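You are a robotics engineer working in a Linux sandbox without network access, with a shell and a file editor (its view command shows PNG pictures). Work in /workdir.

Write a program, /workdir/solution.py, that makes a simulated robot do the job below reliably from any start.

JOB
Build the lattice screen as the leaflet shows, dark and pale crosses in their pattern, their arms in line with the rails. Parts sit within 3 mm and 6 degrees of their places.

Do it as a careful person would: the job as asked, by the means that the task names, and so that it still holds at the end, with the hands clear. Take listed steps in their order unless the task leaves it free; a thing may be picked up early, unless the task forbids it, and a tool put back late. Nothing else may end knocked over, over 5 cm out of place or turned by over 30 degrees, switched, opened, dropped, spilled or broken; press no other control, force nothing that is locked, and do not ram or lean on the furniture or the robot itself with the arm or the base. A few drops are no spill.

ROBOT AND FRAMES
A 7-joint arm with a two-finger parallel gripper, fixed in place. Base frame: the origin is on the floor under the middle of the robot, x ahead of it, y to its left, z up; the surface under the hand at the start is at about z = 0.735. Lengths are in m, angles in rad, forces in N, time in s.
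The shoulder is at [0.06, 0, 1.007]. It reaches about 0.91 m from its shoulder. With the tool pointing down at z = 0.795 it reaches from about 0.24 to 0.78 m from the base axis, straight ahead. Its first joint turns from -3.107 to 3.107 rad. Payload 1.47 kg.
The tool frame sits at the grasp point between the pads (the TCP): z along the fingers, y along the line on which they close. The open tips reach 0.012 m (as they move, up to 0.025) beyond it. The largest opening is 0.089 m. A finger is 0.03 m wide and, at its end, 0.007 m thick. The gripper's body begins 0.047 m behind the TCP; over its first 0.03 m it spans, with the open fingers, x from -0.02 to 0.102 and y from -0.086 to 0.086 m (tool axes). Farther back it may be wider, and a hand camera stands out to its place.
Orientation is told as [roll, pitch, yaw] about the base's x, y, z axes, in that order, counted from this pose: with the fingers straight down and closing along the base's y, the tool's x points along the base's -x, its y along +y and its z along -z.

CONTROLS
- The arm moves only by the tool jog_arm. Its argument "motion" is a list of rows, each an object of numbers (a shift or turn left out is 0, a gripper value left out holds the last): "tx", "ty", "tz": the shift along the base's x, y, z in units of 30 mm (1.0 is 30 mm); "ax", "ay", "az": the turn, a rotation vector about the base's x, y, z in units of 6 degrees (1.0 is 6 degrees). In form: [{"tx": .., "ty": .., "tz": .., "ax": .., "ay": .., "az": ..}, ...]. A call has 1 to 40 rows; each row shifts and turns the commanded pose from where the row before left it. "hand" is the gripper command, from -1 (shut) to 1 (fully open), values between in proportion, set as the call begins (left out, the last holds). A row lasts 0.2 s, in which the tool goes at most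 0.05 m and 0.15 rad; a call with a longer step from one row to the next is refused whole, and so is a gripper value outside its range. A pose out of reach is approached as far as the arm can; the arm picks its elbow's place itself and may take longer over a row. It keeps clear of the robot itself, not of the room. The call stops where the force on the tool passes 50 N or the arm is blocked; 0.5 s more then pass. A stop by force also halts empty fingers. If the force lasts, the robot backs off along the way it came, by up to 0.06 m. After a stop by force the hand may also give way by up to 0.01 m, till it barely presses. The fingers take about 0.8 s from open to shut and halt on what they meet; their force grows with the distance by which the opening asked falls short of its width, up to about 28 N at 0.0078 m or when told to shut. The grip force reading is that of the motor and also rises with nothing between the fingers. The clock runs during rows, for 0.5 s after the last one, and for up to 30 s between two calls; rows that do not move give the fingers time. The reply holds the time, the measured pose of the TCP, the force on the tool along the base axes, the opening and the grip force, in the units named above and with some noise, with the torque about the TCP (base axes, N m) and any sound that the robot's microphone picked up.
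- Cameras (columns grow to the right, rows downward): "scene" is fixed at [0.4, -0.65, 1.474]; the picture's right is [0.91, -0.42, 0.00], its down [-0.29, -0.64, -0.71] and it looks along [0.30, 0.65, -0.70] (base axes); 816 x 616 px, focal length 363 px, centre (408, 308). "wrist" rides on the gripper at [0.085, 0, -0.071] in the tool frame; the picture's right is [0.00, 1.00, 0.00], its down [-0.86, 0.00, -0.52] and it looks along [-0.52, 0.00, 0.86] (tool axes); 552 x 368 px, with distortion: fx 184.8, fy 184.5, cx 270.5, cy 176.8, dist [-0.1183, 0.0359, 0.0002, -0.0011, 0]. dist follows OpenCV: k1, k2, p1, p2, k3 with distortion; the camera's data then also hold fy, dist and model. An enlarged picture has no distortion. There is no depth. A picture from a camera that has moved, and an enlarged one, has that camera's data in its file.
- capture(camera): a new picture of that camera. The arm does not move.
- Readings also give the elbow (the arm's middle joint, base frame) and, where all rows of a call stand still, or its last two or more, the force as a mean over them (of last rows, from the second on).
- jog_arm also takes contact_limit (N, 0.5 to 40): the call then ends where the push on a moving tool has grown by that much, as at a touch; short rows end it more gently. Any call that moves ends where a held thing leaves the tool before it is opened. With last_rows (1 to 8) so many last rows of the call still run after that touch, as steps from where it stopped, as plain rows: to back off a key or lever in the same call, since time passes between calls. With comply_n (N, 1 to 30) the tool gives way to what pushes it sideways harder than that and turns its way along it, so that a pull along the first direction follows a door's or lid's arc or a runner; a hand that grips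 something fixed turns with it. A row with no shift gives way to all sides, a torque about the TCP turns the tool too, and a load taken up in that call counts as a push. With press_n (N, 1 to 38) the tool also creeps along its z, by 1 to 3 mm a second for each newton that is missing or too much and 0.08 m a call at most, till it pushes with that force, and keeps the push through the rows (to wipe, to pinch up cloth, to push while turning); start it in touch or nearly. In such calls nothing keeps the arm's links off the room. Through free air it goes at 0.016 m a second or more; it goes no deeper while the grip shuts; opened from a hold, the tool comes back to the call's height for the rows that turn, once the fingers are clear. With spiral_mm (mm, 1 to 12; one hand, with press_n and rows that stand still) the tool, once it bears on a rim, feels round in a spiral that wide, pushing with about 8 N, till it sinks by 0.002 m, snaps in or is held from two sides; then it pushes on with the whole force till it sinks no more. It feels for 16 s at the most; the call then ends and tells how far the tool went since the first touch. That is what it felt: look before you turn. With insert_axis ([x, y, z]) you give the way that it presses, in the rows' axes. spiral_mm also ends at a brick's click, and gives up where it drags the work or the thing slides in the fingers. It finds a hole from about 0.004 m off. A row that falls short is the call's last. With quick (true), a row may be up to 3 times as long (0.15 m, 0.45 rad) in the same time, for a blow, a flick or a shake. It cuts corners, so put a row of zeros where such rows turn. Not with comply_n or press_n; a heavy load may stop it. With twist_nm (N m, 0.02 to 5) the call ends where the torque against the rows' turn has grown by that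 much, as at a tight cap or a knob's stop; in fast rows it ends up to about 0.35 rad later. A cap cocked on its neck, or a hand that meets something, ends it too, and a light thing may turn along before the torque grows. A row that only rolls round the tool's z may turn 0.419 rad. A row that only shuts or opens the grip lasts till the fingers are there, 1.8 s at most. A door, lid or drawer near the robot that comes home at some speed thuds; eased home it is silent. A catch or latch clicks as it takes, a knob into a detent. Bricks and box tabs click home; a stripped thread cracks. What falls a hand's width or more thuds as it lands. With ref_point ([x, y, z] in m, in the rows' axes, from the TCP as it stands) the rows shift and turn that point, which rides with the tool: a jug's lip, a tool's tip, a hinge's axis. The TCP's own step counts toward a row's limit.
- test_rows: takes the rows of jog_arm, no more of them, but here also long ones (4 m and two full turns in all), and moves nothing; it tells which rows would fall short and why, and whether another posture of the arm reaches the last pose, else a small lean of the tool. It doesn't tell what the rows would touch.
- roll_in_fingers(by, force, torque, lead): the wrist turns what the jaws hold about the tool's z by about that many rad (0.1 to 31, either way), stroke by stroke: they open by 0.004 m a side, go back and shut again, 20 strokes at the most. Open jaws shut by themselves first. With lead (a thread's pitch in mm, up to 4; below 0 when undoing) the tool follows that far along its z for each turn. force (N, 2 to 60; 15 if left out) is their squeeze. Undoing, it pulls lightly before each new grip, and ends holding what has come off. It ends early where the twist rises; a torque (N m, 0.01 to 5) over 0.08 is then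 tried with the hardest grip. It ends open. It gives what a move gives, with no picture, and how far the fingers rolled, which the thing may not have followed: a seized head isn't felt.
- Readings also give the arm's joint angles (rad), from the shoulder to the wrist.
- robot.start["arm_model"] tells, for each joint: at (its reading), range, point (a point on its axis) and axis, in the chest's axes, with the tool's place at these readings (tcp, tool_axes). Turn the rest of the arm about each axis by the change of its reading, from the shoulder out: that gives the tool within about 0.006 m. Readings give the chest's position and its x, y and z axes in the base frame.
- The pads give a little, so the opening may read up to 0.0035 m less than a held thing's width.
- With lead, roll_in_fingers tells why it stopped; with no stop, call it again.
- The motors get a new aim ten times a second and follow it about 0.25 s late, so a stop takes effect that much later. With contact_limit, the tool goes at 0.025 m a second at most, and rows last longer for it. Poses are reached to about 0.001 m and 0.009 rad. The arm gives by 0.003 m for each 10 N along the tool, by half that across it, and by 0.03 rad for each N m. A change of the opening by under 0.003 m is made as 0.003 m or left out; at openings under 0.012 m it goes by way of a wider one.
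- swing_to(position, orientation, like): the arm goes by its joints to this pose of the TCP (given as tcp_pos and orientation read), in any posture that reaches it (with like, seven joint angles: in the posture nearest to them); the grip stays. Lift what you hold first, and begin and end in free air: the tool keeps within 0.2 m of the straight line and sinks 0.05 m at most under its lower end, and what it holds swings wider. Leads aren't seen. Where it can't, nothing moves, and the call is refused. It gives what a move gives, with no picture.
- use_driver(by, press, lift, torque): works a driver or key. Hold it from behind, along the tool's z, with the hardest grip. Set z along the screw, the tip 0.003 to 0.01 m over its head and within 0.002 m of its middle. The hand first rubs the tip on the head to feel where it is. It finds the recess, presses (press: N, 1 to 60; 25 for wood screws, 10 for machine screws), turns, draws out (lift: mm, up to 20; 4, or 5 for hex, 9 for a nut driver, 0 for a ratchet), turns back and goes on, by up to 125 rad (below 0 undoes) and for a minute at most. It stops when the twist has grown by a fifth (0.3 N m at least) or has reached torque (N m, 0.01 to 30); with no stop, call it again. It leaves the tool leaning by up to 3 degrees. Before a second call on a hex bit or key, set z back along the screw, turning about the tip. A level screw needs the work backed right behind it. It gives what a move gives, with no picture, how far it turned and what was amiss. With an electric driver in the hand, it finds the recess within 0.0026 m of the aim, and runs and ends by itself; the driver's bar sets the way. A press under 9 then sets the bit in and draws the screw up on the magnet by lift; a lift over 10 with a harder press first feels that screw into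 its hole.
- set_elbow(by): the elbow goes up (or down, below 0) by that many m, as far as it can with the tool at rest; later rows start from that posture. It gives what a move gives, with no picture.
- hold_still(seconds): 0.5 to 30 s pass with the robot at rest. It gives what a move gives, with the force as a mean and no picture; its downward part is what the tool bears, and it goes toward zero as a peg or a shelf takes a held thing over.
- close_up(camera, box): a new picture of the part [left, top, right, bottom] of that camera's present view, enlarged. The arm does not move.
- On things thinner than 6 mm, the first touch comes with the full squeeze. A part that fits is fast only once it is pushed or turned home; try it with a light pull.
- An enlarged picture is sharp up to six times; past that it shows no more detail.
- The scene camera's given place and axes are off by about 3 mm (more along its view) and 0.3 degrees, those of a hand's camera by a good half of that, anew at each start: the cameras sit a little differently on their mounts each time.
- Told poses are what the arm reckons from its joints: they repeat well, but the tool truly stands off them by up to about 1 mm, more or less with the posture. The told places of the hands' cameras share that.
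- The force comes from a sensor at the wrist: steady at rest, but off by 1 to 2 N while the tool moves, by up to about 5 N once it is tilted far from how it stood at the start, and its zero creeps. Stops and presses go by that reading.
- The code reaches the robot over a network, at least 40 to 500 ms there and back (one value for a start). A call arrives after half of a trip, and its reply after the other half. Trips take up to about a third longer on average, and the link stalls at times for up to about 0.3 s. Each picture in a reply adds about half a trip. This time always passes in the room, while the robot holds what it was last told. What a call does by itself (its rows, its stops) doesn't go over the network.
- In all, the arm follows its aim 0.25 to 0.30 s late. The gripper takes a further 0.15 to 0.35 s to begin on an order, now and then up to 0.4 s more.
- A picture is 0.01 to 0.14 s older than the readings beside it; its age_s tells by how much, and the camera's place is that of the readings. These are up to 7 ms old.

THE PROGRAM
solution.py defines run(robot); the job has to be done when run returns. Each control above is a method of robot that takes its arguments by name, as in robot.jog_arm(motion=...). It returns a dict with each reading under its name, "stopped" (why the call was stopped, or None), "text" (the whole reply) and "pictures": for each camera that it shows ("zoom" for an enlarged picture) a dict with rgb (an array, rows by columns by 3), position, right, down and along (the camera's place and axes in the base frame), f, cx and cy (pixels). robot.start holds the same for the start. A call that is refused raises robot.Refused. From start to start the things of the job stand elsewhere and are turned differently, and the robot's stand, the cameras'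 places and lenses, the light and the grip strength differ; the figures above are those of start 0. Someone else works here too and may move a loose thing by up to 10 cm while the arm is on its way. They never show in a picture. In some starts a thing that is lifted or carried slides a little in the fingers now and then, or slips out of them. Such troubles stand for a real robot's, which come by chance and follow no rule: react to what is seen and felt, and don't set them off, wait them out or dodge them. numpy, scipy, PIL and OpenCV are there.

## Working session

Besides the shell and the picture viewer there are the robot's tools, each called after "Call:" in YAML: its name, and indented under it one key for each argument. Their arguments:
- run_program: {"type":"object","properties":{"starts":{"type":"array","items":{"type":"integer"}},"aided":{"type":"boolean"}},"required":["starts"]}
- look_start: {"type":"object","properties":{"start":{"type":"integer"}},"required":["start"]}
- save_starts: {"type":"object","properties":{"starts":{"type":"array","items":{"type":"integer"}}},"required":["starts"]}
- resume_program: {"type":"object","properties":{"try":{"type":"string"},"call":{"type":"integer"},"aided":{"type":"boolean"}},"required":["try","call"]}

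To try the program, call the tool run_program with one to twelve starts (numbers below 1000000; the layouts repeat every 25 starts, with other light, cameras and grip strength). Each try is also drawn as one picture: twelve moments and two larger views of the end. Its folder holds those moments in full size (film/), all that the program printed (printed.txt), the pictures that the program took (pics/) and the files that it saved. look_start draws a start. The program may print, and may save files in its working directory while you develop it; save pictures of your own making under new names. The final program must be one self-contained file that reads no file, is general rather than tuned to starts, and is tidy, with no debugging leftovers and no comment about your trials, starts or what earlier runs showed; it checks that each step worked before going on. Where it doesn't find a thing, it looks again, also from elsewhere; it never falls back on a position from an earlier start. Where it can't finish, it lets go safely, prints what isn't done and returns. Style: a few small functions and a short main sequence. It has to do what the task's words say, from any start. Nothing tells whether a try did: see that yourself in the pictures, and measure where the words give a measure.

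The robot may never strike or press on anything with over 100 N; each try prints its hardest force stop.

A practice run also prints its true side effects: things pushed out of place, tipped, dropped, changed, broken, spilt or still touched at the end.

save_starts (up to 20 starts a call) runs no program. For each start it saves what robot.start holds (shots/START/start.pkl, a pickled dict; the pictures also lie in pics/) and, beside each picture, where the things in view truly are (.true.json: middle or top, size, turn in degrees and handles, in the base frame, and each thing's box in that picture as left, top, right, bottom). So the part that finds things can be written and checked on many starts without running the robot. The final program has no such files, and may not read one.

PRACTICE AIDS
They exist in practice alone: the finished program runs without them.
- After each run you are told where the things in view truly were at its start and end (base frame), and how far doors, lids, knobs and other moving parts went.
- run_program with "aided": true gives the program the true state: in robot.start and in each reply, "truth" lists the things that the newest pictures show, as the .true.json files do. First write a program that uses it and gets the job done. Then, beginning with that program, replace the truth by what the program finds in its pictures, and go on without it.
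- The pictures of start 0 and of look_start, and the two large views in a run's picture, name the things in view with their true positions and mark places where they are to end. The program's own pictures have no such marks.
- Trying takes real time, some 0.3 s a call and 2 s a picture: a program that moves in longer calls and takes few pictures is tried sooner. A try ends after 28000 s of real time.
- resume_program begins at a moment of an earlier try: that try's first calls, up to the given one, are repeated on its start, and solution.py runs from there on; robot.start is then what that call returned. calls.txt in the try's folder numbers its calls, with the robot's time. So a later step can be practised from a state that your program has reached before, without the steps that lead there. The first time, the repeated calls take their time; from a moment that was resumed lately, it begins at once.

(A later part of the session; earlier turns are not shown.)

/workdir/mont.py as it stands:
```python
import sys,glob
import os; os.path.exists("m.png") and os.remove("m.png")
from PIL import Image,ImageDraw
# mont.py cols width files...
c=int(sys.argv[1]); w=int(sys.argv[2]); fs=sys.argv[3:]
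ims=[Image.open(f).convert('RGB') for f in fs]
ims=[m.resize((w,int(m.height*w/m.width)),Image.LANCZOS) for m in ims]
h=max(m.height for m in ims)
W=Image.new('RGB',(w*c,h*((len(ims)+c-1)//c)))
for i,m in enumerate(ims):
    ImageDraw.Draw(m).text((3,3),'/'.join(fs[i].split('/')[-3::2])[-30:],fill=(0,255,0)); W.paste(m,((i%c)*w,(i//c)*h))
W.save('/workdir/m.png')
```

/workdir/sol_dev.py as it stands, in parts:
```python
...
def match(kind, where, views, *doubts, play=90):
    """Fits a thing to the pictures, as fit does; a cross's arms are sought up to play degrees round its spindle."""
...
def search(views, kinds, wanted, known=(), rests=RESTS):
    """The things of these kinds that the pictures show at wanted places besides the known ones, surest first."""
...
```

```bash
cd /workdir; grep -A19 "^021_start1006\|^021_start1009" b.txt | cut -c1-130; grep "found\|missing" runs/021_start1006/log.txt | head -22 | cut -c1-100; cat runs/02*/log.txt runs/019*/log.txt | grep " found " | awk '{k=$4; s=0; for(i=1;i<=NF;i++) if($i ~ /\]$/) s=$(i+1); t=(k=="cross"?0.26:k=="finial"?0.34:k=="crest"?0.45:0.58); r=s/t; b=(r<1.05?"<1.05":r<1.1?"<1.1":r<1.15?"<1.15":r<1.25?"<1.25":">"); c[k" "b]++} END{for(x in c) print x,c[x]}' | sort
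```

```text
021_start1006 114 s 882 MB ['cross']
cross True [0.437 0.394 0.778] 0.55 slant 0 yaw 25 | dark turned  0.6 [-154.0]
cross False [0.639 0.258 0.761] 0.54 slant 69 yaw 144 | pale turned  0.7 [-36.0]
cross False [0.462 0.244 0.778] 0.48 slant 0 yaw 167 | pale turned  1.0 [167.0]
cross True [0.515 0.309 0.778] 0.55 slant 0 yaw 18 | dark turned  0.4 [18.0]
rail False [0.32  0.631 0.753] 0.88 slant 1 yaw 135 | lattice rail 0.7 [-45.0]
cross False [0.716 0.17  0.778] 0.48 slant 0 yaw 142 | pale turned  0.5 [142.0]
cross True [0.456 0.345 0.778] 0.52 slant 0 yaw 30 | dark turned  0.7 [-150.0]
cross True [0.156 0.656 0.769] 0.48 slant 0 yaw 19 | dark turned  0.2 [-161.0]
cross False [0.356 0.384 0.778] 0.45 slant 0 yaw 99 | pale turned  0.6 [98.0]
rail False [0.695 0.256 0.753] 0.86 slant 1 yaw 135 | lattice rail 0.7 [-45.0]
cross True [0.194 0.466 0.778] 0.46 slant 0 yaw 121 | dark turned  0.8 [-59.0]
cross False [0.362 0.306 0.778] 0.43 slant 0 yaw 150 | pale turned  0.1 [149.0]
cross False [0.576 0.192 0.784] 0.29 slant 2 yaw 122 | pale turned  6.1 [-60.0]
cross True [0.283 0.406 0.778] 0.42 slant 0 yaw 41 | dark turned  0.4 [41.0]
rail False [0.358 0.761 0.753] 0.82 slant 1 yaw 120 | lattice rail 0.3 [-60.0]
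crest False [0.762 0.305 0.772] 0.72 slant 0 yaw 41 | arched crest 0.7 [-139.0]
finial False [0.836 0.291 0.766] 0.53 slant 1 yaw 142 | arched crest 76.9 [-139.0]
finial False [0.661 0.111 0.766] 0.4 slant 6 yaw 104 | pale turned  81.4 [142.0]
021_start1008 76 s 882 MB []
--
021_start1009 127 s 906 MB ['cross', 'finial']
cross True [0.439 0.328 0.778] 0.5 slant 0 yaw 107 | dark turned  1.1 [-73.0]
cross False [0.561 0.254 0.778] 0.42 slant 0 yaw 173 | pale turned  0.7 [-7.0]
cross False [0.667 0.193 0.778] 0.38 slant 0 yaw 168 | pale turned  1.3 [-12.0]
cross True [0.338 0.356 0.778] 0.46 slant 0 yaw 150 | dark turned  0.7 [-30.0]
rail False [0.277 0.754 0.754] 0.77 slant 2 yaw 156 | lattice rail 2.0 [156.0]
cross False [0.356 0.271 0.778] 0.38 slant 0 yaw 66 | pale turned  0.5 [66.0]
cross True [0.31  0.572 0.778] 0.45 slant 0 yaw 48 | dark turned  1.0 [48.0]
cross True [0.268 0.407 0.778] 0.43 slant 0 yaw 151 | dark turned  0.4 [151.0]
cross False [0.651 0.126 0.778] 0.38 slant 0 yaw 90 | pale turned  1.0 [-90.0]
rail False [0.819 0.273 0.752] 0.77 slant 7 yaw 76 | lattice rail 1.5 [-104.0]
cross True [0.214 0.387 0.778] 0.38 slant 0 yaw 175 | dark turned  0.3 [174.0]
cross False [0.526 0.201 0.778] 0.35 slant 1 yaw 50 | pale turned  0.5 [51.0]
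cross False [0.489 0.27  0.783] 0.27 slant 1 yaw 135 | pale turned  0.8 [-45.0]
cross True [0.134 0.653 0.778] 0.36 slant 0 yaw 85 | dark turned  0.7 [86.0]
rail False [0.159 0.727 0.753] 0.73 slant 5 yaw 127 | lattice rail 0.9 [126.0]
crest False [0.526 0.506 0.768] 0.63 slant 0 yaw 119 | arched crest 0.9 [119.0]
finial False [0.597 0.058 0.766] 0.57 slant 1 yaw 152 | pale turned  86.8 [-90.0]
finial False [0.693 0.334 0.766] 0.36 slant 3 yaw 106 | lattice rail 140.3 [-104.0]
91 found 9 cross True [0.4374 0.3942 0.7778] 0.55 0 42
91 found 9 cross True [0.5152 0.3093 0.7778] 0.55 0 48
91 found 9 cross True [0.4564 0.3454 0.7777] 0.52 0 46
91 found 9 cross False [0.6387 0.258  0.7605] 0.51 68 177
91 found 9 cross False [0.4625 0.2438 0.778 ] 0.48 0 179
91 found 9 cross True [0.1562 0.6559 0.769 ] 0.48 0 28
91 found 9 cross False [0.7156 0.1703 0.7782] 0.48 0 125
91 found 9 cross True [0.1936 0.4656 0.7778] 0.46 0 49
91 found 9 cross False [0.3556 0.3845 0.7782] 0.45 0 141
91 found 9 cross False [0.3621 0.306  0.7782] 0.43 0 144
91 found 9 cross True [0.2828 0.4063 0.7779] 0.42 0 44
91 found 9 crest False [0.7616 0.3052 0.772 ] 0.72 0 0
91 found 9 finial False [0.8363 0.2905 0.7654] 0.53 1 0
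91 found 9 rail False [0.3196 0.6311 0.7532] 0.88 1 0
91 found 9 rail False [0.6945 0.2564 0.7529] 0.86 1 0
91 found 9 rail False [0.3578 0.761  0.7536] 0.82 1 0
91 found 9 finial False [0.6608 0.1114 0.7647] 0.4 6 0
91 found 9 cross False [0.5761 0.1916 0.7839] 0.29 2 171
91 missing []
187 found 9 cross True [0.4603 0.3544 0.7771] 0.52 1 57
187 missing []
294 found 9 rail False [0.3595 0.7611 0.7539] 0.82 1 0
crest <1.05 1
crest > 22
cross <1.05 3
cross <1.15 1
cross <1.25 5
cross > 249
finial <1.05 5
finial <1.1 10
finial <1.15 1
finial <1.25 1
finial > 36
rail <1.15 2
rail <1.25 5
rail > 74
```

```bash
cd /workdir; cp -r src src_v8; cp sol_dev.py solution.py; rm -rf runs/019_*/pics runs/020_*/pics
```

```text
(no output)
```

Call:
run_program:
  starts: [1001,1003,1025,1029,80,86]

```text
start 1001: the program ran to its end; ended at 1862 s after 1151 calls; force stops 0; side effects: none; picture: runs/022_start1001/film.png
truly, at the start (base frame, m): dark turned cross middle [0.231, 0.449, 0.778], turned -111.0 degrees; pale turned cross middle [0.498, 0.178, 0.778], turned -9.0 degrees; pale turned cross middle [0.383, 0.414, 0.778], turned -170.0 degrees; dark turned cross middle [0.288, 0.385, 0.778], turned -40.0 degrees; lattice rail middle [0.284, 0.666, 0.753], turned -45.0 degrees; pale turned cross middle [0.358, 0.358, 0.778], turned 107.0 degrees; dark turned cross middle [0.107, 0.597, 0.778], turned 94.0 degrees; dark turned cross middle [0.138, 0.68, 0.778], turned -153.0 degrees; pale turned cross middle [0.421, 0.291, 0.778], turned -41.0 degrees; lattice rail middle [0.327, 0.765, 0.753], turned 126.0 degrees; dark turned cross middle [0.245, 0.641, 0.778], turned -42.0 degrees; pale turned cross middle [0.638, 0.098, 0.778], turned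 66.0 degrees; pale turned cross middle [0.463, 0.316, 0.778], turned -70.0 degrees; dark turned cross middle [0.155, 0.547, 0.778], turned 117.0 degrees; lattice rail middle [0.659, 0.291, 0.753], turned -45.0 degrees; arched crest middle [0.817, 0.329, 0.768], turned -81.0 degrees
truly, at the end (base frame, m): dark turned cross middle [0.489, 0.461, 0.874], turned -45.0 degrees; pale turned cross middle [0.419, 0.533, 0.874], turned -45.0 degrees; pale turned cross middle [0.454, 0.497, 0.804], turned 134.0 degrees; dark turned cross middle [0.419, 0.532, 0.804], turned -45.0 degrees; lattice rail middle [0.471, 0.479, 0.909], turned -45.0 degrees; pale turned cross middle [0.489, 0.461, 0.804], turned 135.0 degrees; dark turned cross middle [0.524, 0.426, 0.944], turned 134.0 degrees; dark turned cross middle [0.524, 0.426, 0.804], turned 135.0 degrees; pale turned cross middle [0.454, 0.497, 0.944], turned -45.0 degrees; lattice rail middle [0.471, 0.479, 0.979], turned 135.0 degrees; dark turned cross middle [0.419, 0.532, 0.944], turned -45.0 degrees; pale turned cross middle [0.489, 0.461, 0.944], turned 135.0 degrees; pale turned cross middle [0.524, 0.425, 0.874], turned -46.0 degrees; dark turned cross middle [0.454, 0.497, 0.874], turned 135.0 degrees; lattice rail middle [0.472, 0.479, 0.839], turned -45.0 degrees; arched crest middle [0.471, 0.479, 1.004], turned -45.0 degrees
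Looking again: experiment
Looking again: experiment
Looking again: experiment
Looking again: experiment
Looking again: experiment
The screen is built.

start 1003: the program ran to its end; ended at 2419 s after 1356 calls; force stops 0; side effects: none; picture: runs/022_start1003/film.png
truly, at the start (base frame, m): dark turned cross middle [0.071, 0.541, 0.778], turned 144.0 degrees; pale turned cross middle [0.341, 0.26, 0.778], turned -103.0 degrees; pale turned cross middle [0.337, 0.389, 0.778], turned -148.0 degrees; dark turned cross middle [-0.014, 0.643, 0.778], turned -16.0 degrees; lattice rail middle [0.128, 0.767, 0.753], turned -56.0 degrees; pale turned cross middle [0.308, 0.339, 0.778], turned 133.0 degrees; dark turned cross middle [0.222, 0.632, 0.778], turned 138.0 degrees; dark turned cross middle [0.166, 0.537, 0.778], turned 77.0 degrees; pale turned cross middle [0.134, 0.467, 0.778], turned 148.0 degrees; lattice rail middle [0.228, 0.751, 0.753], turned -45.0 degrees; dark turned cross middle [0.03, 0.723, 0.778], turned 175.0 degrees; pale turned cross middle [0.726, 0.376, 0.778], turned 2.0 degrees; pale turned cross middle [0.521, 0.19, 0.778], turned 99.0 degrees; dark turned cross middle [0.064, 0.633, 0.761], turned -56.0 degrees; lattice rail middle [0.554, 0.284, 0.753], turned -53.0 degrees; arched crest middle [0.552, 0.422, 0.772], turned 44.0 degrees
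truly, at the end (base frame, m): dark turned cross middle [0.383, 0.497, 0.874], turned 135.0 degrees; pale turned cross middle [0.418, 0.461, 0.874], turned -44.0 degrees; pale turned cross middle [0.348, 0.532, 0.804], turned 136.0 degrees; dark turned cross middle [0.348, 0.532, 0.874], turned -45.0 degrees; lattice rail middle [0.365, 0.515, 0.909], turned -45.0 degrees; pale turned cross middle [0.383, 0.497, 0.804], turned 135.0 degrees; dark turned cross middle [0.312, 0.567, 0.804], turned 135.0 degrees; dark turned cross middle [0.418, 0.461, 0.804], turned 134.0 degrees; pale turned cross middle [0.312, 0.568, 0.874], turned 135.0 degrees; lattice rail middle [0.365, 0.515, 0.979], turned -45.0 degrees; dark turned cross middle [0.312, 0.568, 0.944], turned 135.0 degrees; pale turned cross middle [0.383, 0.497, 0.944], turned 135.0 degrees; pale turned cross middle [0.348, 0.532, 0.944], turned 135.0 degrees; dark turned cross middle [0.418, 0.462, 0.944], turned -45.0 degrees; lattice rail middle [0.365, 0.514, 0.839], turned -45.0 degrees; arched crest middle [0.365, 0.515, 1.004], turned -45.0 degrees
Looking again: experiment
Looking again: experiment
Looking again: experiment
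Looking again: the cross has slipped
Looking again: experiment
Looking again: experiment
The screen is built.

start 1025: the program ran to its end; ended at 2173 s after 1244 calls; force stops 0; side effects: none; picture: runs/022_start1025/film.png
truly, at the start (base frame, m): dark turned cross middle [0.152, 0.474, 0.762], turned -49.0 degrees; pale turned cross middle [0.564, 0.031, 0.778], turned 135.0 degrees; pale turned cross middle [0.405, 0.234, 0.778], turned 94.0 degrees; dark turned cross middle [0.228, 0.461, 0.782], turned -150.0 degrees; lattice rail middle [0.213, 0.595, 0.753], turned -45.0 degrees; pale turned cross middle [0.759, 0.233, 0.778], turned 138.0 degrees; dark turned cross middle [0.032, 0.501, 0.778], turned -109.0 degrees; dark turned cross middle [0.346, 0.337, 0.778], turned -140.0 degrees; pale turned cross middle [0.334, 0.211, 0.778], turned -107.0 degrees; lattice rail middle [0.263, 0.645, 0.753], turned -45.0 degrees; dark turned cross middle [0.205, 0.361, 0.778], turned 31.0 degrees; pale turned cross middle [0.404, 0.127, 0.778], turned -138.0 degrees; pale turned cross middle [0.301, 0.272, 0.778], turned -177.0 degrees; dark turned cross middle [0.073, 0.627, 0.778], turned 102.0 degrees; lattice rail middle [0.631, 0.142, 0.753], turned -88.0 degrees; arched crest middle [0.484, 0.453, 0.768], turned -20.0 degrees
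truly, at the end (base frame, m): dark turned cross middle [0.348, 0.462, 0.944], turned -45.0 degrees; pale turned cross middle [0.383, 0.427, 0.944], turned 135.0 degrees; pale turned cross middle [0.383, 0.426, 0.804], turned 136.0 degrees; dark turned cross middle [0.454, 0.355, 0.804], turned 135.0 degrees; lattice rail middle [0.401, 0.409, 0.839], turned -45.0 degrees; pale turned cross middle [0.419, 0.392, 0.944], turned 135.0 degrees; dark turned cross middle [0.419, 0.391, 0.874], turned -45.0 degrees; dark turned cross middle [0.348, 0.461, 0.804], turned 135.0 degrees; pale turned cross middle [0.454, 0.356, 0.874], turned -45.0 degrees; lattice rail middle [0.401, 0.409, 0.909], turned -45.0 degrees; dark turned cross middle [0.383, 0.426, 0.874], turned -45.0 degrees; pale turned cross middle [0.348, 0.462, 0.874], turned 135.0 degrees; pale turned cross middle [0.419, 0.391, 0.804], turned 135.0 degrees; dark turned cross middle [0.454, 0.356, 0.944], turned 135.0 degrees; lattice rail middle [0.401, 0.409, 0.979], turned -45.0 degrees; arched crest middle [0.401, 0.409, 1.004], turned -45.0 degrees
Looking again: the arm was stopped: stopped in row 4: the held thing left the tool; the commanded pose is now the measured one
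Looking again: experiment
Looking again: experiment
Looking again: experiment
Looking again: experiment
Looking again: experiment
The screen is built.

start 1029: the program ran to its end; ended at 2438 s after 1470 calls; force stops 0; side effects: none; picture: runs/022_start1029/film.png
truly, at the start (base frame, m): dark turned cross middle [0.254, 0.4, 0.778], turned 96.0 degrees; pale turned cross middle [0.368, 0.233, 0.778], turned -178.0 degrees; pale turned cross middle [0.286, 0.352, 0.778], turned -147.0 degrees; dark turned cross middle [0.109, 0.602, 0.778], turned 81.0 degrees; lattice rail middle [0.213, 0.666, 0.753], turned -45.0 degrees; pale turned cross middle [0.445, 0.273, 0.778], turned -99.0 degrees; dark turned cross middle [0.054, 0.541, 0.778], turned 4.0 degrees; dark turned cross middle [0.209, 0.588, 0.778], turned 19.0 degrees; pale turned cross middle [0.602, 0.162, 0.778], turned 50.0 degrees; lattice rail middle [0.3, 0.793, 0.753], turned -97.0 degrees; dark turned cross middle [0.296, 0.429, 0.778], turned -34.0 degrees; pale turned cross middle [0.409, 0.343, 0.778], turned -175.0 degrees; pale turned cross middle [0.548, 0.079, 0.778], turned 18.0 degrees; dark turned cross middle [0.184, 0.435, 0.778], turned -13.0 degrees; lattice rail middle [0.62, 0.27, 0.753], turned 125.0 degrees; arched crest middle [0.608, 0.433, 0.768], turned 129.0 degrees
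truly, at the end (base frame, m): dark turned cross middle [0.348, 0.532, 0.944], turned 135.0 degrees; pale turned cross middle [0.454, 0.426, 0.874], turned 135.0 degrees; pale turned cross middle [0.383, 0.497, 0.944], turned 134.0 degrees; dark turned cross middle [0.418, 0.461, 0.874], turned 135.0 degrees; lattice rail middle [0.401, 0.479, 0.839], turned -45.0 degrees; pale turned cross middle [0.419, 0.461, 0.804], turned -45.0 degrees; dark turned cross middle [0.383, 0.497, 0.874], turned -45.0 degrees; dark turned cross middle [0.348, 0.532, 0.804], turned -46.0 degrees; pale turned cross middle [0.348, 0.532, 0.874], turned 135.0 degrees; lattice rail middle [0.401, 0.479, 0.979], turned -45.0 degrees; dark turned cross middle [0.454, 0.426, 0.944], turned 135.0 degrees; pale turned cross middle [0.383, 0.497, 0.804], turned 135.0 degrees; pale turned cross middle [0.418, 0.461, 0.944], turned -45.0 degrees; dark turned cross middle [0.454, 0.426, 0.804], turned -44.0 degrees; lattice rail middle [0.401, 0.479, 0.909], turned 135.0 degrees; arched crest middle [0.401, 0.479, 1.004], turned 135.0 degrees
Looking again: experiment
Looking again: experiment
Looking again: experiment
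Looking again: experiment
Looking again: no cross can be taken
Looking again: experiment
The screen is built.

start 80: the program ran to its end; ended at 1350 s after 702 calls; force stops 0; side effects: none; picture: runs/022_start80/film.png
truly, at the start (base frame, m): dark turned cross middle [0.322, 0.277, 0.778], turned 95.0 degrees; pale turned cross middle [0.34, 0.179, 0.778], turned -120.0 degrees; pale turned cross middle [0.265, 0.315, 0.778], turned -5.0 degrees; dark turned cross middle [-0.077, 0.559, 0.745], turned -165.0 degrees; lattice rail middle [0.178, 0.56, 0.753], turned -45.0 degrees; pale turned cross middle [0.737, 0.2, 0.778], turned -107.0 degrees; dark turned cross middle [0.001, 0.47, 0.778], turned 144.0 degrees; dark turned cross middle [0.28, 0.207, 0.778], turned -25.0 degrees; pale turned cross middle [0.395, 0.221, 0.778], turned 138.0 degrees; lattice rail middle [0.224, 0.67, 0.753], turned 1.0 degrees; dark turned cross middle [0.179, 0.482, 0.778], turned -95.0 degrees; pale turned cross middle [0.598, -0.021, 0.745], turned 180.0 degrees; pale turned cross middle [0.45, 0.009, 0.778], turned 161.0 degrees; dark turned cross middle [0.032, 0.565, 0.754], turned -143.0 degrees; lattice rail middle [0.57, 0.16, 0.753], turned -34.0 degrees; arched crest middle [0.687, 0.279, 0.768], turned 24.0 degrees
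truly, at the end (base frame, m): dark turned cross middle [0.312, 0.426, 0.804], turned 135.0 degrees; pale turned cross middle [0.418, 0.32, 0.874], turned -45.0 degrees; pale turned cross middle [0.347, 0.391, 0.804], turned -45.0 degrees; dark turned cross middle [0.418, 0.32, 0.944], turned 135.0 degrees; lattice rail middle [0.365, 0.373, 0.839], turned -45.0 degrees; pale turned cross middle [0.347, 0.391, 0.944], turned -45.0 degrees; dark turned cross middle [0.383, 0.356, 0.874], turned 135.0 degrees; dark turned cross middle [0.347, 0.39, 0.874], turned -45.0 degrees; pale turned cross middle [0.383, 0.355, 0.804], turned 135.0 degrees; lattice rail middle [0.365, 0.373, 0.909], turned -45.0 degrees; dark turned cross middle [0.418, 0.32, 0.804], turned -45.0 degrees; pale turned cross middle [0.383, 0.355, 0.944], turned -45.0 degrees; pale turned cross middle [0.312, 0.426, 0.874], turned 136.0 degrees; dark turned cross middle [0.312, 0.426, 0.944], turned 135.0 degrees; lattice rail middle [0.365, 0.373, 0.979], turned -45.0 degrees; arched crest middle [0.365, 0.374, 1.004], turned -45.0 degrees
The screen is built.

start 86: the program ran to its end; ended at 1036 s after 597 calls; force stops 0; side effects: none; picture: runs/022_start86/film.png
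truly, at the start (base frame, m): dark turned cross middle [0.25, 0.304, 0.778], turned -87.0 degrees; pale turned cross middle [0.401, 0.238, 0.778], turned -51.0 degrees; pale turned cross middle [0.189, 0.363, 0.778], turned -130.0 degrees; dark turned cross middle [0.012, 0.704, 0.778], turned 56.0 degrees; lattice rail middle [0.143, 0.666, 0.753], turned -45.0 degrees; pale turned cross middle [0.409, 0.148, 0.778], turned 7.0 degrees; dark turned cross middle [0.132, 0.524, 0.778], turned -143.0 degrees; dark turned cross middle [0.147, 0.467, 0.778], turned 71.0 degrees; pale turned cross middle [0.254, 0.405, 0.778], turned 10.0 degrees; lattice rail middle [0.192, 0.716, 0.753], turned -45.0 degrees; dark turned cross middle [0.12, 0.403, 0.778], turned -79.0 degrees; pale turned cross middle [0.338, 0.3, 0.778], turned -91.0 degrees; pale turned cross middle [0.451, 0.088, 0.778], turned 62.0 degrees; dark turned cross middle [-0.004, 0.519, 0.778], turned 136.0 degrees; lattice rail middle [0.547, 0.265, 0.753], turned -42.0 degrees; arched crest middle [0.641, 0.37, 0.768], turned -66.0 degrees
truly, at the end (base frame, m): dark turned cross middle [0.313, 0.497, 0.874], turned -45.0 degrees; pale turned cross middle [0.277, 0.532, 0.874], turned -45.0 degrees; pale turned cross middle [0.383, 0.426, 0.874], turned -45.0 degrees; dark turned cross middle [0.383, 0.427, 0.944], turned 135.0 degrees; lattice rail middle [0.33, 0.479, 0.839], turned -45.0 degrees; pale turned cross middle [0.312, 0.497, 0.944], turned -45.0 degrees; dark turned cross middle [0.383, 0.426, 0.804], turned 135.0 degrees; dark turned cross middle [0.277, 0.532, 0.804], turned 135.0 degrees; pale turned cross middle [0.312, 0.497, 0.804], turned -45.0 degrees; lattice rail middle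 [0.33, 0.479, 0.979], turned -45.0 degrees; dark turned cross middle [0.348, 0.461, 0.874], turned -45.0 degrees; pale turned cross middle [0.348, 0.461, 0.804], turned -44.0 degrees; pale turned cross middle [0.348, 0.461, 0.944], turned 135.0 degrees; dark turned cross middle [0.277, 0.532, 0.944], turned 135.0 degrees; lattice rail middle [0.33, 0.479, 0.909], turned -45.0 degrees; arched crest middle [0.33, 0.479, 1.004], turned -45.0 degrees
The screen is built.
```

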